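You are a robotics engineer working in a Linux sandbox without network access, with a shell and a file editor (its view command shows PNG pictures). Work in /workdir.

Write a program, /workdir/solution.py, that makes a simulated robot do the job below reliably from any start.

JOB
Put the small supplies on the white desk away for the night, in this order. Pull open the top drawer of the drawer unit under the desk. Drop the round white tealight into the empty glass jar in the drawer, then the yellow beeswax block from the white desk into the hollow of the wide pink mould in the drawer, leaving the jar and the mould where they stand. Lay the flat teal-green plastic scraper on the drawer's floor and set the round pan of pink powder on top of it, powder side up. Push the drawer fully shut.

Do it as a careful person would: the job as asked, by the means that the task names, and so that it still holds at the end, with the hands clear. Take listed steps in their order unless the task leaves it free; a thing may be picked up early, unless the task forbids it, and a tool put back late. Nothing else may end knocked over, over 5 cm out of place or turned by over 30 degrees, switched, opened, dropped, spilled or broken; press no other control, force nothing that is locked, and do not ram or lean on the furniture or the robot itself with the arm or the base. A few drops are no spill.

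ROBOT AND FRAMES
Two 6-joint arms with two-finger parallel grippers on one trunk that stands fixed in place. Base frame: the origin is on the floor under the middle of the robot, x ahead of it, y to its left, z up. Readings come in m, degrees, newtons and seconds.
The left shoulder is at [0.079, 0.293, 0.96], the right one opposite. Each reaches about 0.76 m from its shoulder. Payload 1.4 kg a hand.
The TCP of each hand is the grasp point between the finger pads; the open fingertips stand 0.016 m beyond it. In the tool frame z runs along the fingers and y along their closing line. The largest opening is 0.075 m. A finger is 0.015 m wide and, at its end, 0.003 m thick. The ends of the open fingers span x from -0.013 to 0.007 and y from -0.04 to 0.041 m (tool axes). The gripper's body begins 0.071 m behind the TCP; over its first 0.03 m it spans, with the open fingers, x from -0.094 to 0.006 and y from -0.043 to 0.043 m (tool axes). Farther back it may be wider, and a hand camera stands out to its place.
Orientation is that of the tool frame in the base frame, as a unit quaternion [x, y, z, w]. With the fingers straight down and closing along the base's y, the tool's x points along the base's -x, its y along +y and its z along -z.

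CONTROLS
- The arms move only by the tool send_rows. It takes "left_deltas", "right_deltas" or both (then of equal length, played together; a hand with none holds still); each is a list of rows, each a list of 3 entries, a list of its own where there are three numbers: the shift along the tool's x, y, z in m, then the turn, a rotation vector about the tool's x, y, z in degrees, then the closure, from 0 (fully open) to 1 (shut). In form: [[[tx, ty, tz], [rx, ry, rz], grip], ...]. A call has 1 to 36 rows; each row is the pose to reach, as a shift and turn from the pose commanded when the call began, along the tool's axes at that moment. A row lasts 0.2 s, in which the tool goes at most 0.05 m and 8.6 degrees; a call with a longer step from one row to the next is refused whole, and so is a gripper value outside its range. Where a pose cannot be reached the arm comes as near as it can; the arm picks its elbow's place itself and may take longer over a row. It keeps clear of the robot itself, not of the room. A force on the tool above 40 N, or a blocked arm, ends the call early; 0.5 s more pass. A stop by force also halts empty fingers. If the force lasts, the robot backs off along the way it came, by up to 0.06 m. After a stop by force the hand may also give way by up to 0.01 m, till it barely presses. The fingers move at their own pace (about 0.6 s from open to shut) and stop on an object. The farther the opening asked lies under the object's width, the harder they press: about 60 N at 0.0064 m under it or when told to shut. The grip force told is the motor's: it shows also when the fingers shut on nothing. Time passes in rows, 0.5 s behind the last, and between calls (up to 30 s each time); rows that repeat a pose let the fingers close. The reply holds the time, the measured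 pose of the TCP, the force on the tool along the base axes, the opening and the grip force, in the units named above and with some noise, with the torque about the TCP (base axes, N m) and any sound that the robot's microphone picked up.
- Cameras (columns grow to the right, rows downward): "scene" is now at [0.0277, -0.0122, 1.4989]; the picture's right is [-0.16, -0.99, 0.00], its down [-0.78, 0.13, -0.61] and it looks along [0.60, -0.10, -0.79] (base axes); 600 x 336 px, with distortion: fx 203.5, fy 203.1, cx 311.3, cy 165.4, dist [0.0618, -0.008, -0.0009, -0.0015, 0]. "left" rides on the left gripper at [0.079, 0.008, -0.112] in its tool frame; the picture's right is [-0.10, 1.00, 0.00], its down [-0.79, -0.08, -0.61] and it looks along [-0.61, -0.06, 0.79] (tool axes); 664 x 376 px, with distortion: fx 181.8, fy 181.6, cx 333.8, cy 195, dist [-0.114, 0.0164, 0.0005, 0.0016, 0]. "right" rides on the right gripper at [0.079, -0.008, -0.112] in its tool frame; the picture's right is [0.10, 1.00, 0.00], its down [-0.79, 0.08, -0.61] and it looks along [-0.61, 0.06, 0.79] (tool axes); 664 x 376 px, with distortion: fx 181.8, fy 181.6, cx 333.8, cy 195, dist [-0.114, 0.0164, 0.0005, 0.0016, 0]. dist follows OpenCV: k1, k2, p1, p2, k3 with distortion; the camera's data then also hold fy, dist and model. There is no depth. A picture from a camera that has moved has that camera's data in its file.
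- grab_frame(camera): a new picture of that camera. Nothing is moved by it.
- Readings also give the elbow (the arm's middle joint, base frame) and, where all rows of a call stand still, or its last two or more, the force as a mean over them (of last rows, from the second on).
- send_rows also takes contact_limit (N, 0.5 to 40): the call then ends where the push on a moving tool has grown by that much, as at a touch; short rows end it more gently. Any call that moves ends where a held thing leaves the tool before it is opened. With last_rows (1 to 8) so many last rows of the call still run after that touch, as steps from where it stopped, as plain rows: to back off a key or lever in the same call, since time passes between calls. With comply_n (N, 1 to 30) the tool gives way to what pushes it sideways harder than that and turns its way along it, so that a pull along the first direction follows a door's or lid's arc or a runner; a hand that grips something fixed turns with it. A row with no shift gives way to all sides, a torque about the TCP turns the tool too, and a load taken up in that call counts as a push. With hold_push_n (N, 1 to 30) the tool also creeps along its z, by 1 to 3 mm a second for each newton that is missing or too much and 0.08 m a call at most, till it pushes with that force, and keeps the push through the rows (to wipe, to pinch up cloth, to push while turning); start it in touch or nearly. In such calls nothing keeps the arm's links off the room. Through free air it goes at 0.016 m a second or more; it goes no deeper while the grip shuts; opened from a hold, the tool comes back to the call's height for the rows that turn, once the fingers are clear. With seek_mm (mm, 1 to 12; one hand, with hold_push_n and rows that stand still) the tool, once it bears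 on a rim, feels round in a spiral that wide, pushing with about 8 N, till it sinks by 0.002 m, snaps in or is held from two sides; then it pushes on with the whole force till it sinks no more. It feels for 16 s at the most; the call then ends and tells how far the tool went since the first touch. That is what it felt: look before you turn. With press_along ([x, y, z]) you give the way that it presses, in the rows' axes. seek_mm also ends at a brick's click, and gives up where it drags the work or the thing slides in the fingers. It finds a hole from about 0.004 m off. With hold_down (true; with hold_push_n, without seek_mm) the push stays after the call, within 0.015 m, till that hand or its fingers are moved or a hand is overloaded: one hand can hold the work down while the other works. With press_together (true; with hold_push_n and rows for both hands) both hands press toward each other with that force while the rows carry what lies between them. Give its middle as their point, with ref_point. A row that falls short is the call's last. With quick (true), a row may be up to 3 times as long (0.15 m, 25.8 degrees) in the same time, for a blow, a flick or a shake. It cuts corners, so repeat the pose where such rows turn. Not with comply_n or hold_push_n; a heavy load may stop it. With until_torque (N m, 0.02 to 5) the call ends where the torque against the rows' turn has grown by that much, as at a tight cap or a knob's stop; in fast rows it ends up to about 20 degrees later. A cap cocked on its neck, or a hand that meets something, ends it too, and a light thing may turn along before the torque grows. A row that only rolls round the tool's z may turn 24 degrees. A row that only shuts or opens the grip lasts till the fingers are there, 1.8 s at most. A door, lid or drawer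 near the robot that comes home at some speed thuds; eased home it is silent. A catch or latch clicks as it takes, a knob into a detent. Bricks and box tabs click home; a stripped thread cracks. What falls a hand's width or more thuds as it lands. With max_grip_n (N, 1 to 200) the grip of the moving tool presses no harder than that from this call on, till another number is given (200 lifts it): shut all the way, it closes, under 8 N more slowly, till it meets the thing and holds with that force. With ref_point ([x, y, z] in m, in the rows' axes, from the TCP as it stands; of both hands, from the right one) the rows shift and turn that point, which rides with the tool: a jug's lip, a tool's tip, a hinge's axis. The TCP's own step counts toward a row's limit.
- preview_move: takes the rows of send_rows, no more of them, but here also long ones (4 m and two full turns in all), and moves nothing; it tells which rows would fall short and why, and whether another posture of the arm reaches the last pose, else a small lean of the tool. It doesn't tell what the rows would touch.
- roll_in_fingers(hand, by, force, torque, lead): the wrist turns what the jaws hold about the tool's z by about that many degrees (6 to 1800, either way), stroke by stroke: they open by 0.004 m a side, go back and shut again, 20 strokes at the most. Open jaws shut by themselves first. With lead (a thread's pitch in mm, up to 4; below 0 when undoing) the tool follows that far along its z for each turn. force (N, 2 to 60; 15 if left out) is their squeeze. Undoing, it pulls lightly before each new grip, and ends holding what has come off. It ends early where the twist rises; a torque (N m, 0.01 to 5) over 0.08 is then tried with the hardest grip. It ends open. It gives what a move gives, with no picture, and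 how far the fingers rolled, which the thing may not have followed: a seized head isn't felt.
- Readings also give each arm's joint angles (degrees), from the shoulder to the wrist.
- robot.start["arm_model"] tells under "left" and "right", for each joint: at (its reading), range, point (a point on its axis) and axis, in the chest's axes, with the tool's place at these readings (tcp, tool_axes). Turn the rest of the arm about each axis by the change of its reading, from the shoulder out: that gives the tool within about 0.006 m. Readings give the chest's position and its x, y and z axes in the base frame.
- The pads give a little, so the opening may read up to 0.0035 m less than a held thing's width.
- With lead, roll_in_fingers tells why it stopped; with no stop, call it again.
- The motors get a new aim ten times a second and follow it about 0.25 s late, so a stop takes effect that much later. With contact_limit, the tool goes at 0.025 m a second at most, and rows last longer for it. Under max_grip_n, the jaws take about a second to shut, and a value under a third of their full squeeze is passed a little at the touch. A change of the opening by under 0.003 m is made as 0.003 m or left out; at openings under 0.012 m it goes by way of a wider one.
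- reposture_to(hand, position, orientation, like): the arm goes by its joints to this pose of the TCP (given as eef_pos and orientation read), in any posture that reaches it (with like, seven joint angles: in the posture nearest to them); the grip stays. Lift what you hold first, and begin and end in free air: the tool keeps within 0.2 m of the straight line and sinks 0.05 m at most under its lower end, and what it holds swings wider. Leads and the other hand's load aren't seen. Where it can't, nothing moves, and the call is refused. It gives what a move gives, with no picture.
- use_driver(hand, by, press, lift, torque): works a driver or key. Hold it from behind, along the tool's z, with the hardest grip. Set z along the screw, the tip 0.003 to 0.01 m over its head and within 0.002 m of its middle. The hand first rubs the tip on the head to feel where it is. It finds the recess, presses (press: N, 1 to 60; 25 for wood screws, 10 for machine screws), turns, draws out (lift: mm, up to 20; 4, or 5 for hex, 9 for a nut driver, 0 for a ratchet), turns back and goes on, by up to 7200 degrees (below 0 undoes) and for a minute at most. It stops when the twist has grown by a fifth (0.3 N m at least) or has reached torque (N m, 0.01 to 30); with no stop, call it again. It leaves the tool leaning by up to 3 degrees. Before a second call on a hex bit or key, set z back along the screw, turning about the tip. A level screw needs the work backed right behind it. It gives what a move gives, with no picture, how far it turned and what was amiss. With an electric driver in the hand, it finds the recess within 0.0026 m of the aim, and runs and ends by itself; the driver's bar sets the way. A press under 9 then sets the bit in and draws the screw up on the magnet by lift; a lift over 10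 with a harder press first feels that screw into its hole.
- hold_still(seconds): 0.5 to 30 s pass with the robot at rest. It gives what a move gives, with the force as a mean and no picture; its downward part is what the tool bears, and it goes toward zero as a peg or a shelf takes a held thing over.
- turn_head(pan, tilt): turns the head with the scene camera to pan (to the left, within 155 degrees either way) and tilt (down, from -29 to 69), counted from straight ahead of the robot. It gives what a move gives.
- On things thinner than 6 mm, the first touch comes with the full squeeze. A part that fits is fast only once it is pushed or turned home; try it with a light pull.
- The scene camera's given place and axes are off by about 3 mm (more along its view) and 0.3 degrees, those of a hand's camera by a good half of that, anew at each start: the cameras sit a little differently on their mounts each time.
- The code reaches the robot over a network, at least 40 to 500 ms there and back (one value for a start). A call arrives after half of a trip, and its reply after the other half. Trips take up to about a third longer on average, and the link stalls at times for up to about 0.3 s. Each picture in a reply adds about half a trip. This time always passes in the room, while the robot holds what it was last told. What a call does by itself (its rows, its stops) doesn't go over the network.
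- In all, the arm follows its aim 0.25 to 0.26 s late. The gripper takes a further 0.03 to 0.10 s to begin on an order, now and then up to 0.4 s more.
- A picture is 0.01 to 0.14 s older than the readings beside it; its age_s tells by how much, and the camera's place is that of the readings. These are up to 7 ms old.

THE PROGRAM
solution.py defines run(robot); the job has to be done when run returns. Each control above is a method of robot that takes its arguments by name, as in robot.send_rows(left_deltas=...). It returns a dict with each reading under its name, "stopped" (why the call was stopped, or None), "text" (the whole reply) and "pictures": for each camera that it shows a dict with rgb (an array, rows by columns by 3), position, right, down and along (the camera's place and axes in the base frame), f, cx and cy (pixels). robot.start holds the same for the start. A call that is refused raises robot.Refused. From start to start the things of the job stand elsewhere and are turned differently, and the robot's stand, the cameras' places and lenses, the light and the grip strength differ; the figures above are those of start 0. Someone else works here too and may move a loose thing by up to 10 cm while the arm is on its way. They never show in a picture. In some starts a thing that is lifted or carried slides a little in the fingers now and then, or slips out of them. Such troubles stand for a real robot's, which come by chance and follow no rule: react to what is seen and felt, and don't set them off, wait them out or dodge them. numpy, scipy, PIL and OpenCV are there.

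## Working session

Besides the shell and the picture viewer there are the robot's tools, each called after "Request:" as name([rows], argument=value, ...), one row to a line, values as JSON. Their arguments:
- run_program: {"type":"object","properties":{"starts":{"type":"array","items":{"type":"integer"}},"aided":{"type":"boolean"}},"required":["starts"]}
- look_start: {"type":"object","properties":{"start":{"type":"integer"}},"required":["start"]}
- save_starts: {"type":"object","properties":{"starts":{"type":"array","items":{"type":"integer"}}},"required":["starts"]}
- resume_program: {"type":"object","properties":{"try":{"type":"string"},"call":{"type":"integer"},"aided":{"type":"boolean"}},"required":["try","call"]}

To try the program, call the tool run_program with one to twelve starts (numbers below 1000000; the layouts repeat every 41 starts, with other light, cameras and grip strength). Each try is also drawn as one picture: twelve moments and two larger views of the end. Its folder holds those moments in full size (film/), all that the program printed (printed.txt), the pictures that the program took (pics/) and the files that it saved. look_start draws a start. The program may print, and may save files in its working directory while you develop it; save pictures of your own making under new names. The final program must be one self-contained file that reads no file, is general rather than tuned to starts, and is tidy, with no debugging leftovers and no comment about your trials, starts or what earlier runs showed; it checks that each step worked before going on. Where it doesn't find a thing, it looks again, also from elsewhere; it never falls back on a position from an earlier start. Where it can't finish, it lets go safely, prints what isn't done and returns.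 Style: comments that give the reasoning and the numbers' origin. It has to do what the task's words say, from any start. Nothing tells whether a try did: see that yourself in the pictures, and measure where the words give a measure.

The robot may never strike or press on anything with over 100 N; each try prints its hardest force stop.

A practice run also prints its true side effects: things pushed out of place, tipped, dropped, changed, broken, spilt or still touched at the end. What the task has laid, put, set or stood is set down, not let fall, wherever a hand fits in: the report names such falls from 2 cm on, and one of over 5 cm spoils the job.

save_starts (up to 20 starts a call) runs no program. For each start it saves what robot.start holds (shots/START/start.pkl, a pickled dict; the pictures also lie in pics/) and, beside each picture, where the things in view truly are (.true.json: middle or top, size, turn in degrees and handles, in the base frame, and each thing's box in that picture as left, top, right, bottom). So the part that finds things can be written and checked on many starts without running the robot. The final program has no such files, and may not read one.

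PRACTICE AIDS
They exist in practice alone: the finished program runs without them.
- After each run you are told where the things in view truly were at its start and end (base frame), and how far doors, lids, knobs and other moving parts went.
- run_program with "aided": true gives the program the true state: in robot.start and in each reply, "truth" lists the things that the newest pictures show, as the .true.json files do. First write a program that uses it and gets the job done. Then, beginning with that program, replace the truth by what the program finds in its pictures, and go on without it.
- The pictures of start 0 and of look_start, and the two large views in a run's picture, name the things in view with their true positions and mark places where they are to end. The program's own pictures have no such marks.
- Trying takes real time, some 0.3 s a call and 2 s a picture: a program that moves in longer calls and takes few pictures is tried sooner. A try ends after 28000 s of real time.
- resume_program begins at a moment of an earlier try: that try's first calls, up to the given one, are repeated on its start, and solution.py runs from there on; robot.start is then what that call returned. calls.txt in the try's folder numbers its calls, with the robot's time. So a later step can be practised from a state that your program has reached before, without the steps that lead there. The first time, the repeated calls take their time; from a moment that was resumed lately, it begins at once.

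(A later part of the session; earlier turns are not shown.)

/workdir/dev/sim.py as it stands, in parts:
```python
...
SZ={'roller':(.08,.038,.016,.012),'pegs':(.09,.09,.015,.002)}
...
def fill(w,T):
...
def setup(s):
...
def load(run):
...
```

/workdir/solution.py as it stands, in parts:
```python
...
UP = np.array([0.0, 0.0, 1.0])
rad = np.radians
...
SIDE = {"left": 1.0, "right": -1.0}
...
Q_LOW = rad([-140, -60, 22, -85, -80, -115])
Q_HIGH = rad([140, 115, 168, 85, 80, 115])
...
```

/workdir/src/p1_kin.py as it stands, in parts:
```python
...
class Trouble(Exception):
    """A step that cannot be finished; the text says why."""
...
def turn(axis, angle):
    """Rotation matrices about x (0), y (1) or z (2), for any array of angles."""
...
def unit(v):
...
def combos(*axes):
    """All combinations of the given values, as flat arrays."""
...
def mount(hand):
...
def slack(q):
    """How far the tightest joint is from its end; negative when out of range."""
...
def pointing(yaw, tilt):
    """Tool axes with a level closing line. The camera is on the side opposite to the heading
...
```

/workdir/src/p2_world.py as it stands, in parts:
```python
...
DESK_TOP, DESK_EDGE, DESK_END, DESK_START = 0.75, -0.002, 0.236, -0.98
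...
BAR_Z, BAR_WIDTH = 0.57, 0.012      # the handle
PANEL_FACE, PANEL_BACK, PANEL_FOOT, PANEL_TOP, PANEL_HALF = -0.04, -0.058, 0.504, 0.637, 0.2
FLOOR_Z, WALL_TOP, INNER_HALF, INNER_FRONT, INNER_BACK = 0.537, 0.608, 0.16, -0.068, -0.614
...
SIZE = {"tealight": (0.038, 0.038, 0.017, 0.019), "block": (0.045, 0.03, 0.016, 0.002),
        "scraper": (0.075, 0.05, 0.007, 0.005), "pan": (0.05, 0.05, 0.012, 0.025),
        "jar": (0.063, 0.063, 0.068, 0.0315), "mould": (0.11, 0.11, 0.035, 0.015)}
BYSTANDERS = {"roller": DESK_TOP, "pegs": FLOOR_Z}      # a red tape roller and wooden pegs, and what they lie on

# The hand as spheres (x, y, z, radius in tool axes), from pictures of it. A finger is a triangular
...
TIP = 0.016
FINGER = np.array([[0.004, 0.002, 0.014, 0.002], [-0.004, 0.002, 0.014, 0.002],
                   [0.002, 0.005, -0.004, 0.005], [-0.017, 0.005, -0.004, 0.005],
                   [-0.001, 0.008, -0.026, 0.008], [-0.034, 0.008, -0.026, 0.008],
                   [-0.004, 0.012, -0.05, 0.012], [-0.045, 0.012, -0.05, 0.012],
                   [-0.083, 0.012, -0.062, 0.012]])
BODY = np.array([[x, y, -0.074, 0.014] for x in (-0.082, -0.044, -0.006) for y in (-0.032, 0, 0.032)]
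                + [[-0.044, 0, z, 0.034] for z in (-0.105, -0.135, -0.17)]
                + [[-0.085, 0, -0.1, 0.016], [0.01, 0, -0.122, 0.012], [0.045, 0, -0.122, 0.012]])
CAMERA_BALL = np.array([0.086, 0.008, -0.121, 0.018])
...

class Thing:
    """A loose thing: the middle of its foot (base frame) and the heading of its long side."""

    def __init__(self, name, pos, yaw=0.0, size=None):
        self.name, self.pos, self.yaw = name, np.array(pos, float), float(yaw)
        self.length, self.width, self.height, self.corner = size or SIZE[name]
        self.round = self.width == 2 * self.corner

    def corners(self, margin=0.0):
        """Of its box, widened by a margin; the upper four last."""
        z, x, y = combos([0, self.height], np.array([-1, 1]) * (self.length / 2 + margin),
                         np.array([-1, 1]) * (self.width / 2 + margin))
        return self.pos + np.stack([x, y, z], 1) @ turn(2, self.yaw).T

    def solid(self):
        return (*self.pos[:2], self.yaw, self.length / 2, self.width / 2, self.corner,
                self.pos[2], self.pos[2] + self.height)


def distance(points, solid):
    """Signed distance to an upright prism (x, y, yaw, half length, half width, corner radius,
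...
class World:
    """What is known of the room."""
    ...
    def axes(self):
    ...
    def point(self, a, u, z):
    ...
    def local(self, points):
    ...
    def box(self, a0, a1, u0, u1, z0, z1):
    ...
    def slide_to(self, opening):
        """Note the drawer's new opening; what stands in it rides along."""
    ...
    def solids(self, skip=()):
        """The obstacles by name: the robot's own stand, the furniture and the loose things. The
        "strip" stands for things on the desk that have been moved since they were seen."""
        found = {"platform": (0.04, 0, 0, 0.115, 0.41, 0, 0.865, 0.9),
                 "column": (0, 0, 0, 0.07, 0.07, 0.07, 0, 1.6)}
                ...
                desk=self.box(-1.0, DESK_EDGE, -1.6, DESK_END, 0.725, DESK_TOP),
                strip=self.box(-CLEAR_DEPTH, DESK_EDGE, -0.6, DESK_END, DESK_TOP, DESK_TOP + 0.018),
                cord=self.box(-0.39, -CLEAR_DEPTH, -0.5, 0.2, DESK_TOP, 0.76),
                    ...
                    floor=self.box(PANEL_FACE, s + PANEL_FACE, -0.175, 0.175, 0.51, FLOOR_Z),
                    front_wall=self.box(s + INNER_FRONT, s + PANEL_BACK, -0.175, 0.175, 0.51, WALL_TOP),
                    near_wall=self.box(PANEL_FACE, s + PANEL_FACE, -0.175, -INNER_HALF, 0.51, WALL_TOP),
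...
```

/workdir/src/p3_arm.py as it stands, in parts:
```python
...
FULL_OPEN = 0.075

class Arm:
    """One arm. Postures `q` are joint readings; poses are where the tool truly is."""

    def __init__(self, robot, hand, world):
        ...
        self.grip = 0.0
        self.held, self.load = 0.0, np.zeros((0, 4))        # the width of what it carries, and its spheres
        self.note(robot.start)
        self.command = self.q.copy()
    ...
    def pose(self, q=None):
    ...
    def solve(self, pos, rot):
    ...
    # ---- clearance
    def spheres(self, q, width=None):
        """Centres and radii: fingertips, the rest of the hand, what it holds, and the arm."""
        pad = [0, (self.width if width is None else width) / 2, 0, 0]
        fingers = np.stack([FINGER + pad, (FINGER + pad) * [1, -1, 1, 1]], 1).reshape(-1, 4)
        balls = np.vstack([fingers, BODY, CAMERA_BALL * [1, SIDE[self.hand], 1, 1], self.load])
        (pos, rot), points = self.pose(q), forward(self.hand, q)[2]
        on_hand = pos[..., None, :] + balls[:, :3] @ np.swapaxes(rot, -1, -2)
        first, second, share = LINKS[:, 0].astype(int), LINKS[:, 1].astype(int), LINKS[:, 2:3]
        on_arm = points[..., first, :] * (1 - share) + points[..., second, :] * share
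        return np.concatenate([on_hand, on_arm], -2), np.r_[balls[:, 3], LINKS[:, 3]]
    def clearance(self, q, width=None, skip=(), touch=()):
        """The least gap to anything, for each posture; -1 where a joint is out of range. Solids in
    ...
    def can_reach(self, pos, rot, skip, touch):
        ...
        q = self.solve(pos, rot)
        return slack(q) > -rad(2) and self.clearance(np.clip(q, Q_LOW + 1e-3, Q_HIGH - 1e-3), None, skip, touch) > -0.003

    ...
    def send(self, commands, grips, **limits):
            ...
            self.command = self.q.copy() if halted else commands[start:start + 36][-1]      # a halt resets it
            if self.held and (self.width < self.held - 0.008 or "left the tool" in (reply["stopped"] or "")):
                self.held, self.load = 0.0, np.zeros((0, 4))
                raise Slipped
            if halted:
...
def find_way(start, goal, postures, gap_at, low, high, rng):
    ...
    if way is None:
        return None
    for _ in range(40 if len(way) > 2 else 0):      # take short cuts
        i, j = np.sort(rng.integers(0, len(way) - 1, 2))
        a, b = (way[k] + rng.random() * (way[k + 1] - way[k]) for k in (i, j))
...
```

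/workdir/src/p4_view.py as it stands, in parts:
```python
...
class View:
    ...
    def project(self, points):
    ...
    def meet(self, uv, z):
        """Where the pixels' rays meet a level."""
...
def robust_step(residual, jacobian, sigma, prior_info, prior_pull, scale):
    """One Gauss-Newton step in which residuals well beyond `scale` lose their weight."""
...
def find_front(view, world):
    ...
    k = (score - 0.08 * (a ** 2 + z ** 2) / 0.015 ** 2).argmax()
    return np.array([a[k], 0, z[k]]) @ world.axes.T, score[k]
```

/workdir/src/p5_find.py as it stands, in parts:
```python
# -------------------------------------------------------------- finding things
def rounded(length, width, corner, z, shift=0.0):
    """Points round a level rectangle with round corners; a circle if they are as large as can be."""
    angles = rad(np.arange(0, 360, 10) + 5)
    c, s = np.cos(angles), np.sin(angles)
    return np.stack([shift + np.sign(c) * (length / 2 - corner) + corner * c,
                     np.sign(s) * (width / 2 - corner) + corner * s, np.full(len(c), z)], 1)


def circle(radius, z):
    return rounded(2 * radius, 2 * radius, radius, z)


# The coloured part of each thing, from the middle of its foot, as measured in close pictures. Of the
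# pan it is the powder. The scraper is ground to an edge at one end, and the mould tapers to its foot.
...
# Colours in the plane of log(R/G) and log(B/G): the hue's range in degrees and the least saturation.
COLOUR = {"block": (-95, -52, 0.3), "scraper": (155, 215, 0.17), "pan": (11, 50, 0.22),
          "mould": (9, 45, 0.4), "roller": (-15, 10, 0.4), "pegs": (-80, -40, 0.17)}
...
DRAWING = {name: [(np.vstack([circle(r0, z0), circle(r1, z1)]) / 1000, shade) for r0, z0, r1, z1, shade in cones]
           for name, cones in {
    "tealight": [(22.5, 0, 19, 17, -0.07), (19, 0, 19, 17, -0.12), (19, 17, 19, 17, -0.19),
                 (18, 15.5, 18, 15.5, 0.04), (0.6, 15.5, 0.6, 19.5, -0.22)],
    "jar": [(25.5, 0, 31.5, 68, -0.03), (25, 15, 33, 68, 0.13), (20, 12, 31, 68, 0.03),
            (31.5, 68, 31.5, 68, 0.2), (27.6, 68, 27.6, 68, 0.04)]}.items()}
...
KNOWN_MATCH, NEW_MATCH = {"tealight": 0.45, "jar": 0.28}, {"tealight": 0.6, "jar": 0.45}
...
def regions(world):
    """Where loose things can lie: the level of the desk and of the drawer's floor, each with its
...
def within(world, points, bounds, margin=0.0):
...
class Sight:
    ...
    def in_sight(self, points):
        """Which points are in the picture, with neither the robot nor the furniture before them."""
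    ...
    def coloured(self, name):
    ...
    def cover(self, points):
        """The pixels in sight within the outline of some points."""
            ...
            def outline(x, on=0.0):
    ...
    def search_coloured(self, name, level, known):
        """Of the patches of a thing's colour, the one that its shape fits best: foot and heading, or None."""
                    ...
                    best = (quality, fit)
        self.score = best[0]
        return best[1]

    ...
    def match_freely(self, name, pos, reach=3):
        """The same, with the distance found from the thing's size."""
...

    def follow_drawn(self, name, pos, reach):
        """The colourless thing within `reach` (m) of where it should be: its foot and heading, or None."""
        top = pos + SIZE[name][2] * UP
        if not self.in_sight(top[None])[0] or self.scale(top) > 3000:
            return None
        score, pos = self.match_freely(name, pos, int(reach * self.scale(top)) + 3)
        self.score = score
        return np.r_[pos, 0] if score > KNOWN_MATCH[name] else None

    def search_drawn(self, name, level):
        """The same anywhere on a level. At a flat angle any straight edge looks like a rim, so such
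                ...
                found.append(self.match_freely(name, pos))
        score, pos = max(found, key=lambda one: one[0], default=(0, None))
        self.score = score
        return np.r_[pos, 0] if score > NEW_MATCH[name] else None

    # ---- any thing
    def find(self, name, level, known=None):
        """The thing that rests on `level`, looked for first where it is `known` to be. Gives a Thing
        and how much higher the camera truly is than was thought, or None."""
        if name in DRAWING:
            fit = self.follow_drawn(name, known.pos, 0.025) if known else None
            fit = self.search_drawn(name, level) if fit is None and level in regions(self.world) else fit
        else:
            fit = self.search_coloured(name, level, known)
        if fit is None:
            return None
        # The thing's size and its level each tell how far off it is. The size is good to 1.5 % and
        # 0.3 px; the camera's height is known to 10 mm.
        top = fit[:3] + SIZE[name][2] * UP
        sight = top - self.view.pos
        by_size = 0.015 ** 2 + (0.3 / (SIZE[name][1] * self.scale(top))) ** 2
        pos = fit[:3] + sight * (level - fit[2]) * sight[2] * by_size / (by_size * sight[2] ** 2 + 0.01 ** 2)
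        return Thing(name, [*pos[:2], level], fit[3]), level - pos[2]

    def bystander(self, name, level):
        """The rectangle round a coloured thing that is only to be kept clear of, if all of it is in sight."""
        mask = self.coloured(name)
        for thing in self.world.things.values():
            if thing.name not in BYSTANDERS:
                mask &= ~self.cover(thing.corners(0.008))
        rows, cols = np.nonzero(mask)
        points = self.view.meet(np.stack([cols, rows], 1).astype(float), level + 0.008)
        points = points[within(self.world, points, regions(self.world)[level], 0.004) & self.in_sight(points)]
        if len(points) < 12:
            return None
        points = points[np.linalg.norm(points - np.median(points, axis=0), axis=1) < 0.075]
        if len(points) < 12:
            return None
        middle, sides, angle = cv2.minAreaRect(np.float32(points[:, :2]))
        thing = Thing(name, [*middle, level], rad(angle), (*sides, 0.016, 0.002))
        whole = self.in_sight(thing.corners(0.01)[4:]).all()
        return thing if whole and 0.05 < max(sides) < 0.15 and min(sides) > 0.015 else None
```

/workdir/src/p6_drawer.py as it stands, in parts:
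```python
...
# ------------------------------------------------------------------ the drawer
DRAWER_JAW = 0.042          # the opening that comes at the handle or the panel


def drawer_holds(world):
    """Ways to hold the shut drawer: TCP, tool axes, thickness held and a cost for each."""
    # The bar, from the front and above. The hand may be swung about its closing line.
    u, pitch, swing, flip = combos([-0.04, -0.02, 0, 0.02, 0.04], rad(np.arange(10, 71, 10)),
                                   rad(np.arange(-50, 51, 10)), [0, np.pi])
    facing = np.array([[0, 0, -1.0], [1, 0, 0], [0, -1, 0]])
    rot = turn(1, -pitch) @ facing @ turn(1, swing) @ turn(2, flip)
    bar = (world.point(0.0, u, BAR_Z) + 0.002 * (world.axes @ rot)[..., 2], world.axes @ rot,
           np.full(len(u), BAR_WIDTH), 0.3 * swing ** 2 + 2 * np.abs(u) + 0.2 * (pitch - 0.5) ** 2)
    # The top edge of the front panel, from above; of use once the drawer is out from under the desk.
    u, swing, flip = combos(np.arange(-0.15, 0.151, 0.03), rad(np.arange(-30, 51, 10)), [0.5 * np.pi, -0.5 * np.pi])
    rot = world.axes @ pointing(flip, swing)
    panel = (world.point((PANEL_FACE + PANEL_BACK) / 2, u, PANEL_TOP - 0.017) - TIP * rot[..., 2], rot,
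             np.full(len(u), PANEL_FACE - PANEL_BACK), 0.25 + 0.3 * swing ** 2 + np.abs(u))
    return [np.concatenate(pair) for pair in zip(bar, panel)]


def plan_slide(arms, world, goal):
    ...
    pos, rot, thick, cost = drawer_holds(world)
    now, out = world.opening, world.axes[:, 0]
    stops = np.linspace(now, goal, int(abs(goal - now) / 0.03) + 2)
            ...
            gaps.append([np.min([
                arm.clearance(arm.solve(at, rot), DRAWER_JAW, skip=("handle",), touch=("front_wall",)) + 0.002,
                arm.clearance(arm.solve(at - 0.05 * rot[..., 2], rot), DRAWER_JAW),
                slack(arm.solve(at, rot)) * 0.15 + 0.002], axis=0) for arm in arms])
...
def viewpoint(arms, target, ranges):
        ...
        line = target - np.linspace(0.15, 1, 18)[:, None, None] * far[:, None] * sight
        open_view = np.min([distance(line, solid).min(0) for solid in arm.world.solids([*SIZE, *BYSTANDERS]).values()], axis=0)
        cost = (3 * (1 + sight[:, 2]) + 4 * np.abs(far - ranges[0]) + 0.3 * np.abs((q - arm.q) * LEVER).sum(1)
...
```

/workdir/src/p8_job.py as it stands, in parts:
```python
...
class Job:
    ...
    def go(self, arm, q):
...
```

```bash
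cd /workdir && python3 - <<'EOF'
import re
def sub(f,a,b,cnt=1):
    s=open(f).read(); assert a in s,(f,a); open(f,'w').write(s.replace(a,b,cnt))
# ---- p2
f='src/p2_world.py'
sub(f,'''BYSTANDERS = {"roller": DESK_TOP, "pegs": FLOOR_Z}      # a red tape roller and wooden pegs, and what they lie on
''','''SUPPLIES, VESSELS = ("tealight", "block", "scraper", "pan"), ("jar", "mould")
BYSTANDERS = {"roller": DESK_TOP, "pegs": FLOOR_Z}      # a red tape roller and wooden pegs, and what they lie on
# Two layers, over the desk and in the drawer, hold the loose things wherever someone has moved them.
LAYERS = ("desk_layer", "drawer_layer")
''')
sub(f,'''        """The obstacles by name: the robot's own stand, the furniture and the loose things. The
        "strip" stands for things on the desk that have been moved since they were seen."""''','''        """The obstacles by name: the robot's own stand, the furniture and the loose things."""''')
sub(f,'strip=self.box(','desk_layer=self.box(')
sub(f,'''                    front_wall=''','''                    drawer_layer=self.box(PANEL_FACE, s + INNER_FRONT, -INNER_HALF, INNER_HALF, FLOOR_Z, WALL_TOP),
                    front_wall=''')
sub(f,'''    def corners(self, margin=0.0):
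        """Of its box, widened by a margin; the upper four last."""
        z, x, y = combos([0, self.height], np.array([-1, 1]) * (self.length / 2 + margin),
                         np.array([-1, 1]) * (self.width / 2 + margin))
        return self.pos + np.stack([x, y, z], 1) @ turn(2, self.yaw).T
''','''    def outline(self, margin=0.0):
        """Points round its foot and its top, widened by a margin."""
        rings = [rounded(self.length + 2 * margin, self.width + 2 * margin, self.corner + margin, z)[1::3]
                 for z in (0.0, self.height)]
        return self.pos + np.vstack(rings) @ turn(2, self.yaw).T
''')
sub(f,'''class Thing:''','''def rounded(length, width, corner, z, shift=0.0):
    """Points round a level rectangle with round corners; a circle if they are as large as can be."""
    angles = rad(np.arange(0, 360, 10) + 5)
    c, s = np.cos(angles), np.sin(angles)
    return np.stack([shift + np.sign(c) * (length / 2 - corner) + corner * c,
                     np.sign(s) * (width / 2 - corner) + corner * s, np.full(len(c), z)], 1)


def circle(radius, z):
    return rounded(2 * radius, 2 * radius, radius, z)


class Thing:''')
# ---- p3
f='src/p3_arm.py'
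sub(f,'''class Arm:
''','''class Load:
    """A thing between the fingers: where it was taken from, how wide it is, and where its middle
    and its outline are in the tool's axes."""

    def __init__(self, thing, arm):
        pos, rot = arm.pose()
        self.thing, self.width = thing, arm.width
        middle = thing.pos + thing.height / 2 * UP
        self.middle = (middle - pos) @ rot * [1, 0, 1]      # the fingers have centred it
        self.shape = (thing.outline() - middle) @ rot


class Arm:
''')
sub(f,'''        self.held, self.load = 0.0, np.zeros((0, 4))        # the width of what it carries, and its spheres
''','''        self.load = None
''')
sub(f,'''    def spheres(self, q, width=None):
        """Centres and radii: fingertips, the rest of the hand, what it holds, and the arm."""
        pad = [0, (self.width if width is None else width) / 2, 0, 0]
        fingers = np.stack([FINGER + pad, (FINGER + pad) * [1, -1, 1, 1]], 1).reshape(-1, 4)
        balls = np.vstack([fingers, BODY, CAMERA_BALL * [1, SIDE[self.hand], 1, 1], self.load])
''','''    def spheres(self, q, width=None):
        """Centres and radii: fingertips, the rest of the hand, what it holds, and the arm. With
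        `width`, those of an empty hand that is open so far."""
        pad = [0, (self.width if width is None else width) / 2, 0, 0]
        fingers = np.stack([FINGER + pad, (FINGER + pad) * [1, -1, 1, 1]], 1).reshape(-1, 4)
        balls = np.vstack([fingers, BODY, CAMERA_BALL * [1, SIDE[self.hand], 1, 1]])
        if self.load and width is None:
            balls = np.vstack([balls, np.pad(self.load.middle + self.load.shape, ((0, 0), (0, 1)))])
''')
sub(f,'''        return slack(q) > -rad(2) and self.clearance(np.clip(q, Q_LOW + 1e-3, Q_HIGH - 1e-3), None, skip, touch) > -0.003''',
'''        gap = self.clearance(np.clip(q, Q_LOW + 1e-3, Q_HIGH - 1e-3), self.width, skip, touch)
        return slack(q) > -rad(2) and gap > -0.003''')
sub(f,'''            if self.held and (self.width < self.held - 0.008 or "left the tool" in (reply["stopped"] or "")):
                self.held, self.load = 0.0, np.zeros((0, 4))
''','''            if self.load and (self.width < self.load.width / 2 or "left the tool" in (reply["stopped"] or "")):
                self.load = None
''')
# ---- p4
f='src/p4_view.py'
sub(f,"return np.array([a[k], 0, z[k]]) @ world.axes.T, score[k]","return np.array([a[k], 0, z[k]]) @ world.axes.T")
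# ---- p5
f='src/p5_find.py'
s=open(f).read()
a=s.index('def rounded(');b=s.index('# The coloured part of each thing')
s=s[:a]+s[b:]
s=s.replace('"block": (-95, -52, 0.3)','"block": (-95, -52, 0.25)')
s=s.replace("        self.score = best[0]\n","").replace("        self.score = score\n","")
a=s.index('    def follow_drawn(');b=s.index('    def search_drawn(')
s=s[:a]+'''    def follow_drawn(self, name, pos, reach):
        """How well a colourless thing matches within `reach` (m) of where it should be, and its foot."""
        top = pos + SIZE[name][2] * UP
        if not self.in_sight(top + circle(0.015, 0)).any() or not 170 < self.scale(top) < 3000:
            return 0.0, pos
        return self.match_freely(name, pos, int(reach * self.scale(top)) + 3)

'''+s[b:]
s=s.replace('''        score, pos = max(found, key=lambda one: one[0], default=(0, None))
        return np.r_[pos, 0] if score > NEW_MATCH[name] else None
''','''        return max(found, key=lambda one: one[0], default=(0.0, None))
''')
a=s.index('    # ---- any thing')
s=s[:a]+'''    # ---- any thing
    def find(self, name, level):
        """Foot and heading of the thing that rests on `level`, or None. How far off it is comes from its size."""
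        known = self.world.things.get(name)
        known = known if known and abs(known.pos[2] - level) < 0.05 else None
        if name not in DRAWING:
            return self.search_coloured(name, level, known)
        score, pos = self.follow_drawn(name, known.pos, 0.025) if known else (0.0, None)
        if score < NEW_MATCH[name]:
            new_score, new_pos = self.search_drawn(name, level)
            score, pos = (new_score, new_pos) if new_score > NEW_MATCH[name] else (score, pos)
        return np.r_[pos, 0] if score > KNOWN_MATCH[name] else None

    def survey(self, names, unsure):
        """Those of the named things that are in sight, and how much higher the camera truly is than
        was thought, where its height is `unsure` (m)."""
        found = {}
        for name in names:
            for level in regions(self.world):
                fit = None if name in found or name in VESSELS and level == DESK_TOP else self.find(name, level)
                if fit is None:
                    continue
                top = fit[:3] + SIZE[name][2] * UP
                sight = top - self.view.pos
                # From afar and at a flat angle, the place is too uncertain; and a vessel's own parts can pass for a supply.
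                if np.linalg.norm(sight) > 0.2 and unit(sight)[2] > -0.35 or name in SUPPLIES and self.in_vessel(top, level):
                    continue
                # Its size tells the thing's height to 1.5 % and 0.3 px, the camera's aim to 0.3 degrees and 1 mm.
                by_size = (0.015 ** 2 + (0.3 / (SIZE[name][1] * self.scale(top))) ** 2) * sight[2] ** 2
                found[name] = (fit, level, sight, by_size, 0.005 ** 2 * sight @ sight + 0.001 ** 2)
        gaps = np.array([level - fit[2] for fit, level, *_ in found.values()])
        sigma, rise = np.sqrt([by_size + by_aim for *_, by_size, by_aim in found.values()]), 0.0
        for scale in (1.0, 6 * sigma, 3 * sigma):
            rise += robust_step(rise - gaps, np.ones((len(gaps), 1)), sigma, np.eye(1) / unsure ** 2, [rise], scale)[0][0]
        things = {}
        for name, (fit, level, sight, by_size, by_aim) in found.items():
            pos = fit[:3] + sight / sight[2] * (level - fit[2] - rise) * by_size / (by_size + by_aim)
            things[name] = Thing(name, [*pos[:2], level], fit[3])
        return things, rise

    def in_vessel(self, point, level):
        """Whether the line of sight through a point leads into the jar or the mould."""
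        uv = self.view.project(point)
        return level == FLOOR_Z and any(
            distance(self.view.meet(uv, level + 0.02), self.world.things[name].solid()) < 0
            for name in VESSELS if name in self.world.things)

    def bystander(self, name, level):
        """The rectangle round a coloured thing that is only to be kept clear of. If it is partly
        hidden, what was known of it before is kept."""
        mask = self.coloured(name)
        for thing in self.world.things.values():
            if thing.name not in BYSTANDERS:
                mask &= ~self.cover(thing.outline(0.008))
        rows, cols = np.nonzero(mask)
        points = self.view.meet(np.stack([cols, rows], 1).astype(float), level + 0.008)
        steep = unit(self.view.pos - points)[:, 2] > 0.35
        points = points[steep & within(self.world, points, regions(self.world)[level], 0.004) & self.in_sight(points)]
        if len(points) >= 12:
            points = points[np.linalg.norm(points - np.median(points, axis=0), axis=1) < 0.075]
        if len(points) < 12:
            return None
        middle, sides, angle = cv2.minAreaRect(np.float32(points[:, :2]))
        thing = Thing(name, [*middle, level], rad(angle), (*sides, 0.016, 0.002))
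        whole = name not in self.world.things or self.in_sight(thing.outline(0.01) + 0.001 * UP).all()
        return thing if whole and 0.05 < max(sides) < 0.15 and min(sides) > 0.015 else None

'''+"\n"
open(f,'w').write(s)
# ---- p6
f='src/p6_drawer.py'
s=open(f).read()
a=s.index('DRAWER_JAW =');b=s.index('    now, out = world.opening')
s=s[:a]+'''DRAWER_JAW = 0.042          # the opening that comes at the handle
STAND_OFF = 0.055           # the hand looks at the handle from this far back


def drawer_holds(world):
    """Ways to hold the shut drawer's bar, from the front and above, with the hand swung about its
    closing line: TCP, tool axes and a cost for each."""
    u, pitch, swing, flip = combos([-0.04, -0.02, 0, 0.02, 0.04], rad(np.arange(10, 71, 10)),
                                   rad(np.arange(-50, 51, 10)), [0, np.pi])
    facing = np.array([[0, 0, -1.0], [1, 0, 0], [0, -1, 0]])
    rot = world.axes @ turn(1, -pitch) @ facing @ turn(1, swing) @ turn(2, flip)
    return world.point(0.0, u, BAR_Z) + 0.002 * rot[..., 2], rot, 0.3 * swing ** 2 + 2 * np.abs(u) + 0.2 * (pitch - 0.5) ** 2


def plan_slide(arms, world, goal):
    """The hold that takes the drawer toward the opening `goal` in the fewest grips: the arm, its
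    pose and the opening at which it has to let go."""
    pos, rot, cost = drawer_holds(world)
'''+s[b:]
s=s.replace(''', skip=("handle",), touch=("front_wall",)) + 0.002''',''', skip=("handle",)) + 0.002''').replace("at - 0.05 * rot[..., 2]","at - STAND_OFF * rot[..., 2]")
s=s.replace('''        return None
    span, which, k = first[0]
    return arms[which], pos[k] + now * out, rot[k], thick[k], stops[span + 1]''','''        raise Trouble("the drawer's handle is out of reach")
    span, which, k = first[0]
    return arms[which], pos[k] + now * out, rot[k], stops[span + 1]''')
s=s.replace('''        open_view = np.min([distance(line, solid).min(0) for solid in arm.world.solids([*SIZE, *BYSTANDERS]).values()], axis=0)''',
'''        furniture = arm.world.solids([*SIZE, *BYSTANDERS, *LAYERS]).values()
        open_view = np.min([distance(line, solid).min(0) for solid in furniture], axis=0)''')
open(f,'w').write(s)
EOF
cat > src/p7_plan.py <<'EOF'
# ------------------------------------------------------- picking and placing
# A thing is taken with a level closing line and set down with the hand at the same tilt, so that
# it stays level. Far places need a tilted hand, near ones an upright one. The two things that are
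# dropped may lean so much, as they right themselves.
TILTS = rad(np.arange(-25, 51, 5))
HEADINGS = rad(np.arange(0, 360, 15))
LEAN = {"tealight": rad(10), "block": rad(25), "scraper": 0.0, "pan": 0.0}
# How high above a thing's foot the fingertips take it. The tealight and the block are held by
# their upper part, so that they hang into the jar and the mould.
TIP_HEIGHT = {"tealight": 0.005, "block": 0.003, "scraper": 0.0, "pan": 0.0}
TARGET = {"tealight": "jar", "block": "mould", "pan": "scraper"}
SUPPORTS = ("desk", "floor", "cord", "scraper")      # what the fingertips may touch at a grasp


def above(pos):
    """Where the hand comes from and goes back to: 50 mm higher, and with its fingertips and what they
    hold clear of the drawer's layer of things."""
    return pos + np.maximum(0.05, WALL_TOP + TIP + 0.015 - pos[..., 2:]) * UP


def grasp(thing, foot, heading, tilt):
    """TCP and tool axes that hold `thing` with its foot at `foot`. The pads of a tilted hand end in a
    corner, so it reaches up to 5 mm past the middle, or a round thing would be squeezed out."""
    rot, low = pointing(heading, tilt), TIP_HEIGHT[thing.name]
    middle = (low + thing.height) / 2
    beyond = (middle - low - 0.0065 * np.abs(np.sin(tilt))) / np.cos(tilt)     # a tip is 13 mm wide
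    return foot + middle * UP + (beyond - TIP)[..., None] * rot[..., 2] + 0.007 * rot[..., 2] * [1, 1, 0], rot


def grasp_headings(thing):
    """The headings at which the jaws meet two opposite sides, and the width between these."""
    if thing.round:
        return HEADINGS, np.full(len(HEADINGS), thing.width)
    quarters = np.arange(4) if thing.length < FULL_OPEN - 0.02 else np.array([0, 2])
    return thing.yaw + quarters * np.pi / 2, np.where(quarters % 2, thing.length, thing.width)


def pose_costs(arm, pos, rot, width, skip, touch):
    """For hand poses that are come to from above: a cost that grows as the hand nears other things
    or a joint its end; infinite where it cannot go."""
    low, high = arm.solve(pos, rot), arm.solve(above(pos), rot)
    spare = np.minimum(np.minimum(slack(low), slack(high)), slack(arm.solve(pos - 0.012 * UP, rot)))
    cost, valid = np.full(spare.shape, np.inf), spare > 0
    gap = np.minimum(*[arm.clearance(q[valid], width, skip + LAYERS, touch) for q in (low, high)])
    cost[valid] = np.where(gap > 0.002, 0.006 / np.clip(gap, 0.002, 0.025) + 0.02 / (np.minimum(spare[valid], 0.3) + 0.03), np.inf)
    return cost


def hold_costs(arm, thing, feet, headings, width, skip=(), touch=SUPPORTS):
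    """pose_costs for holding `thing` at each of `feet`, as [tilt, foot, heading]."""
    tilt, foot, heading = np.meshgrid(TILTS, np.arange(len(feet)), headings, indexing="ij")
    pos, rot = grasp(thing, feet[foot], heading, tilt)
    return pose_costs(arm, pos, rot, width, (thing.name,) + skip, touch) + 0.4 * (tilt - 0.2) ** 2


def pick_costs(arm, thing):
    """As [tilt, heading], with the headings of grasp_headings()."""
    headings, widths = grasp_headings(thing)
    costs = [hold_costs(arm, thing, thing.pos[None], headings, jaw)[:, 0] + extra
             for jaw, extra in ((FULL_OPEN, 0.0), (widths.max() + 0.014, 0.3))]
    return np.minimum(*costs) + 20 * (widths - widths.min())


def room_at(world, thing, spots):
    """The gap that `thing`, however it is turned, would leave to the other things at each of some spots."""
    gaps = [distance(spots + 0.003 * UP, other.solid()) for other in world.things.values() if other.name != thing.name]
    return np.min(gaps + [np.ones(spots.shape[:-1])], axis=0) - np.hypot(thing.length, thing.width) / 2


def free_spots(world, thing, a, u, z):
    """Of a grid of places, those with 25 mm of room for `thing`, or else with nearly the most there is."""
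    spots = world.point(*combos(a, u), z)
    room = room_at(world, thing, spots)
    return spots[room > np.clip(room.max() - 0.015, 0.005, 0.025)]


def home(world, thing):
    """Where the foot of `thing` may be when it is let go, and what the hand may meet there (solids
    to skip, and to touch)."""
    if thing.name == "scraper":
        a = np.arange(0.06, world.opening + INNER_FRONT - 0.07, 0.03)
        return free_spots(world, thing, a, np.arange(-0.09, 0.091, 0.03), FLOOR_Z), (), SUPPORTS
    target = world.things[TARGET[thing.name]]
    if thing.name == "tealight":        # the fingers stay over the rim: opened inside the jar, they would wedge in it
        return target.pos[None] + (target.height - TIP_HEIGHT["tealight"] + 0.003) * UP, (), ("jar",)
    if thing.name == "block":           # it comes to rest 15 mm above the mould's foot
        return target.pos[None] + 0.021 * UP, ("mould",), ()
    return target.pos[None] + target.height * UP, (), SUPPORTS


class Move:
    """One pick and place: the arm, its tilt and heading at the grasp, and the foot, tilt and heading
    at which it lets go. The move is `final` if that is the thing's home."""

    def __init__(self, arm, thing, tilt, heading, foot, end_tilt, end_heading, final):
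        self.arm, self.thing, self.tilt, self.heading = arm, thing, tilt, heading
        self.foot, self.end_tilt, self.end_heading, self.final = foot, end_tilt, end_heading, final


def lowest(costs):
    return np.unravel_index(costs.argmin(), costs.shape)


def plan_move(arms, world, thing, staged, begun=None):
    """The move that takes `thing` home; where no one grasp suits both ends, a move to a place on
    the desk from which another does. Once it has been `staged` so, any way home will do. The grasp of
    a move that has `begun` is kept. None if the thing cannot be taken where it lies."""
    headings = grasp_headings(thing)[0]
    if begun:
        headings = np.array([begun.heading])
        picks = np.where(np.outer([arm is begun.arm for arm in arms], TILTS == begun.tilt), 0, np.inf)[..., None]
    else:
        picks = np.array([pick_costs(arm, thing) for arm in arms])              # arm, tilt, heading
    if not np.isfinite(picks).any():
        return None
    feet, skip, touch = home(world, thing)
    ends = np.array([hold_costs(arm, thing, feet, HEADINGS, thing.width + 0.014, skip, touch) for arm in arms])
    if not np.isfinite(ends).any():                                             # arm, tilt, foot, heading
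        raise Trouble("no hand reaches the place for the " + thing.name)
    if thing.name == "scraper":         # the pan has to come to the same place, best in one move
        ends += 2.0 / (1 + np.isfinite(ends).any(3).sum((0, 1)))[:, None]
        if "pan" in world.things:
            pan = np.array([pick_costs(arm, world.things["pan"]).min(1) for arm in arms])
            ends += 0.5 * np.minimum((pan[..., None] + ends.min(3)).min((0, 1)), 5)[:, None]
    lean = np.abs(TILTS[:, None] - TILTS)
    onward = ends.min((2, 3))[:, None] + np.where(lean < LEAN[thing.name] + 1e-6, 3 * lean, np.inf)   # arm, both tilts
    direct = picks.min(2) + onward.min(2)
    if direct.min() < (np.inf if staged or begun else ends.min() + picks.min() + 1.8):
        k, t = lowest(direct)
        foot, end = lowest(ends[k, onward[k, t].argmin()])
        return Move(arms[k], thing, TILTS[t], headings[picks[k, t].argmin()],
                    feet[foot], TILTS[onward[k, t].argmin()], HEADINGS[end], True)
    spots = free_spots(world, thing, np.arange(-0.27, -0.06, 0.05), np.arange(-0.45, 0.18, 0.05), DESK_TOP)
    table = np.array([hold_costs(arm, thing, spots, HEADINGS, FULL_OPEN) for arm in arms])
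    first = table + picks.min(2)[..., None, None] + np.linalg.norm(spots - thing.pos, axis=1)[:, None]
    second = 3 * (table + onward.min(2)[..., None, None]).min((0, 1))           # spot, heading
    # The second grasp may come from any side that the thing's shape allows. A long thing will not
    # lie exactly as planned, so the neighbouring headings have to do as well.
    if thing.round:
        second = second.min(1, keepdims=True)
    else:
        second = np.minimum(second, np.roll(second, len(HEADINGS) // 2, 1))
        second = second + 0.3 * np.minimum(np.maximum(np.roll(second, 1, 1), np.roll(second, -1, 1)), 18)
    across = np.abs(np.sin(headings[picks.argmin(2)] - thing.yaw)) > 0.5
    total = first + np.where(across[..., None, None], np.roll(second, len(HEADINGS) // 4, 1), second)
    if not np.isfinite(total).any():
        return plan_move(arms, world, thing, True) if np.isfinite(direct.min()) else None
    k, t, spot, end = lowest(total)
    return Move(arms[k], thing, TILTS[t], headings[picks[k, t].argmin()], spots[spot], TILTS[t], HEADINGS[end], False)


def plan_drag(arms, world, thing):
    """For a thing that no level grasp reaches: the arm, the pose in which its shut fingers press on
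    the thing's top, and the straight shift that brings the thing to where it can be taken."""
    angle, far = combos(rad(np.arange(0, 360, 20)), [0.05, 0.09, 0.13, 0.17, 0.21, 0.25])
    shifts = far[:, None] * np.stack([np.cos(angle), np.sin(angle), 0 * angle], 1)
    ways = thing.pos + np.linspace(0, 1, 12)[:, None, None] * shifts + 0.003 * UP
    others = world.solids((thing.name, "desk", "floor") + LAYERS).values()
    room = np.min([distance(ways, solid) for solid in others], axis=0) - np.hypot(thing.length, thing.width) / 2
    # The way keeps clear of everything, or at least comes no nearer, and it stays on the same level.
    clear = (room >= np.minimum(0.008, room[0] - 0.001)).all(0) & within(world, ways[-1], regions(world)[thing.pos[2]], 0.04)
    shifts, far = shifts[clear], far[clear]
    # The thing may turn a little as it slides, so it should be easy to take at those headings too.
    headings = grasp_headings(thing)[0]
    gain = 4 * np.min([np.linalg.norm(thing.pos + shifts - mount(arm.hand), axis=1) for arm in arms], axis=0) + 3 * far
    for twist in rad([-15, 0, 15]) if len(shifts) else ():
        costs = [hold_costs(arm, thing, thing.pos + shifts, headings + twist, FULL_OPEN) for arm in arms]
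        gain += np.minimum(np.min(costs, axis=(0, 1, 3)), 3)
    for shift in shifts[np.argsort(gain)[:12]]:
        best = (np.inf, None)
        for arm in arms:
            toward = unit((thing.pos - mount(arm.hand)) * [1, 1, 0])
            yaw, tilt, roll, short = combos(np.arctan2(toward[1], toward[0]) + rad([-30, -15, 0, 15, 30]),
                                            rad(np.arange(0, 71, 5)), rad(np.arange(-100, 101, 20)), [0, 0.008])
            rot = pointing(yaw, tilt) @ turn(2, roll)
            corner = 0.0065 * np.abs(rot[:, 2, 0]) + 0.003 * np.abs(rot[:, 2, 1])
            pos = thing.pos - short[:, None] * toward + (thing.height + corner)[:, None] * UP - TIP * rot[..., 2]
            cost = 0.5 * tilt ** 2 + 30 * short + np.max(
                [pose_costs(arm, pos + share * shift, rot, 0.0, (thing.name,), SUPPORTS) for share in (0, 0.33, 0.67, 1)], axis=0)
            if cost.min() < best[0]:
                best = (cost.min(), (arm, pos[cost.argmin()], rot[cost.argmin()], shift))
        if best[1]:
            return best[1]
    raise Trouble("the %s is out of reach" % thing.name)


EOF
cat > /tmp/t4.py <<'EOF'
exec(open('/workdir/dev/sim.py').read())
def job(s):
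    w,A=setup(s)
    w.things['jar']=Thing('jar',w.point(-.38,.095,FLOOR_Z));w.things['mould']=Thing('mould',w.point(-.51,-.04,FLOOR_Z));w.things['pegs']=Thing('pegs',w.point(-.155,-.108,FLOOR_Z),w.heading,SZ['pegs'])
    w.slide_to(.535);out=[];t0=time.time()
    for n in ('tealight','block','scraper','pan'):
        if n not in w.things: out.append(n+' unseen');continue
        t=w.things[n];staged=False;t.pos[2]=DESK_TOP
        for _ in range(4):
          try:
            m=plan_move(A,w,t,staged)
            if m is None:
                d=plan_drag(A,w,t)
                out.append(f"drag{n[0]} {d[0].hand[0]} {np.linalg.norm(d[3]):.2f} t{np.degrees(np.arccos(-d[2][2,2])):.0f}");t.pos=t.pos+d[3];continue
            out.append(f"{n[0]}{'' if m.final else '-stage'} {m.arm.hand[0]}{np.degrees(m.tilt):.0f}/{np.degrees(m.end_tilt):.0f}")
            t.pos=m.foot.copy();t.yaw+=m.end_heading-m.heading;staged=True
            if m.final: break
          except Trouble as e: out.append(str(e).upper());break
        if n in('tealight','block'): del w.things[n]
    return f"{s} {round(np.degrees(w.heading))} "+' | '.join(out)+' %.0fs'%(time.time()-t0)
import multiprocessing as mp
with mp.Pool(2) as p:
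    for r in p.imap(job,[int(x) for x in sys.argv[1:]] or range(40)): print(r)
EOF
OMP_NUM_THREADS=1 python3 /tmp/t4.py
```

```text
0 -135 t r35/35 | b-stage l50/50 | b r50/50 | drags l 0.17 t30 | s l25/25 | p l25/25 1s
1 -135 dragt l 0.13 t5 | dragt l 0.05 t0 | dragt l 0.05 t0 | dragt l 0.05 t0 | dragb l 0.13 t25 | dragb l 0.05 t5 | dragb l 0.05 t0 | dragb l 0.13 t0 | s l40/40 | p l20/20 12s
2 -135 t l30/30 | b l45/50 | drags l 0.25 t50 | s l10/10 | p l10/10 1s
3 -135 t r40/40 | b r50/50 | drags l 0.25 t45 | s l35/35 | p-stage l45/45 | p r45/45 1s
4 -135 t r45/45 | dragb r 0.25 t45 | b-stage l15/15 | b r50/50 | drags l 0.25 t45 | s l25/25 | p l25/25 1s
5 -90 t l15/15 | b l45/50 | s l25/25 | p l10/10 0s
6 -135 t r40/40 | b-stage l35/35 | b r50/50 | s-stage l45/45 | s l25/25 | p l25/25 1s
7 90 t r15/15 | b r45/50 | s r15/15 | p r45/45 1s
8 -90 t l25/25 | b l50/50 | s l10/10 | p l10/10 0s
9 -90 t l10/10 | b l50/50 | s l10/10 | p l10/10 1s
10 -135 dragt l 0.05 t0 | dragt l 0.05 t0 | dragt l 0.05 t0 | dragt l 0.05 t0 | dragb l 0.13 t20 | dragb l 0.09 t5 | dragb l 0.05 t0 | dragb l 0.05 t0 | s l30/30 | p l20/20 11s
11 -90 t l15/15 | b-stage l10/10 | b r50/50 | s l-10/-10 | p l5/5 1s
12 -135 t-stage l10/10 | t r50/50 | dragb l 0.25 t35 | b r50/50 | s l35/35 | p l25/25 1s
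13 90 t r10/10 | b r50/50 | s r10/10 | p r10/10 1s
14 90 t r10/10 | b r50/50 | s r10/10 | p r25/25 0s
15 -90 t l20/20 | b-stage l30/30 | b r50/50 | s l20/20 | p l10/10 1s
16 -90 t l30/30 | b l45/50 | s l25/25 | p l10/10 0s
17 -135 t-stage l10/10 | t r50/50 | dragb l 0.17 t40 | b r50/50 | drags l 0.25 t30 | s l25/25 | p l25/25 2s
18 -90 t l30/30 | b l45/50 | s l15/15 | p l10/10 0s
19 -135 t r50/50 | dragb l 0.13 t0 | dragb l 0.05 t0 | dragb l 0.05 t0 | dragb l 0.05 t0 | s l40/40 | p l30/30 4s
20 90 t r25/25 | NO HAND REACHES THE PLACE FOR THE BLOCK | s r30/30 | p r50/50 0s
21 -135 t r50/50 | dragb r 0.17 t55 | dragb l 0.09 t25 | dragb l 0.05 t5 | dragb l 0.05 t0 | drags l 0.25 t45 | s l20/20 | p l30/30 3s
22 135 dragt l 0.05 t50 | dragt r 0.05 t45 | dragt r 0.05 t45 | dragt r 0.05 t45 | b-stage r15/15 | b l50/50 | drags r 0.21 t40 | s r15/15 | p r40/40 2s
23 -90 t l30/30 | b l50/50 | s l10/10 | p l10/10 0s
24 -90 t l25/25 | b l45/50 | s l20/20 | p l10/10 0s
25 -90 t l15/15 | b-stage l10/10 | b r50/50 | s l10/10 | p l10/10 1s
26 90 t r30/30 | b r50/50 | s r30/30 | p r25/25 0s
27 -135 t l50/50 | b l45/50 | s l40/40 | p l20/20 0s
28 90 t r10/10 | b r50/50 | s r10/10 | p r45/45 0s
29 -90 t l25/25 | b l45/50 | s l20/20 | p l10/10 0s
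30 -135 t r50/50 | b-stage l20/20 | b r50/50 | s l15/15 | p l15/15 1s
31 -135 t-stage l20/20 | t r50/50 | b r50/50 | s l25/25 | p l25/25 1s
32 -135 dragt l 0.05 t0 | dragt l 0.05 t0 | dragt l 0.05 t0 | dragt l 0.05 t0 | dragb l 0.05 t5 | dragb l 0.05 t0 | dragb l 0.05 t0 | dragb l 0.05 t0 | s l15/15 | p l15/15 8s
33 -90 t l15/15 | b-stage l15/15 | b r50/50 | s l10/10 | p l10/10 1s
34 -90 t l35/35 | b-stage l35/35 | b r50/50 | s l10/10 | p l0/0 1s
35 -90 t l25/25 | b l45/50 | s l10/10 | p l10/10 0s
36 -90 t l30/30 | b l45/50 | s l10/10 | p l10/10 0s
37 -90 t l25/25 | b l45/50 | s l-15/-15 | p l-20/-20 0s
38 -90 t r50/50 | b l45/50 | s l10/10 | p l10/10 0s
39 -135 t r35/35 | b r50/50 | drags l 0.17 t10 | s l25/25 | p l25/25 1s
```

```bash
cd /workdir && sed -i 's/TILTS = rad(np.arange(-25, 51, 5))/TILTS = rad(np.arange(-25, 66, 5))/' src/p7_plan.py && cat > /tmp/t20.py <<'EOF'
exec(open('/workdir/dev/sim.py').read())
for f in sorted(glob.glob('runs/*/log.pkl')):
    L=pickle.load(open(f,'rb'));T={}
    for n,k,r in L:
        for t in r.get('truth') or []:
            T[t['name']]=t
        if all(k in T for k in ('spare candle jar','flat pink lotus mould','top drawer unit drawer')) and r.get('truth') and all(any(t['name']==k for t in r['truth']) for k in ('spare candle jar','flat pink lotus mould','top drawer unit drawer')):
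            w=World();fill(w,T);print(f,round(np.degrees(w.heading)),w.opening,[w.local(w.things[n].pos)[:2]-[w.opening,0] for n in('jar','mould')]);break
EOF
python3 /tmp/t20.py; OMP_NUM_THREADS=1 python3 /tmp/t4.py 0 1 7 8 10 20 22 32
```

```text
0 -135 t r35/35 | b-stage l50/50 | b r55/55 | drags l 0.17 t30 | s l25/25 | p l25/25 1s
1 -135 dragt l 0.13 t5 | t r60/60 | b l55/55 | s l40/40 | p l20/20 3s
7 90 t r15/15 | b r45/50 | s r15/15 | p r45/45 1s
8 -90 t l25/25 | b l50/50 | s l10/10 | p l10/10 1s
10 -135 t r55/55 | b r55/55 | s l30/30 | p l20/20 1s
20 90 t r25/25 | NO HAND REACHES THE PLACE FOR THE BLOCK | s r30/30 | p r50/50 0s
22 135 t l60/60 | b-stage r15/15 | b l55/55 | drags r 0.21 t40 | s r15/15 | p r40/40 1s
32 -135 t r55/55 | b r55/55 | s l15/15 | p l15/15 1sTraceback (most recent call last):
  File "/tmp/t20.py", line 4, in <module>
    for n,k,r in L:
        ^^^^^
ValueError: not enough values to unpack (expected 3, got 2)
```

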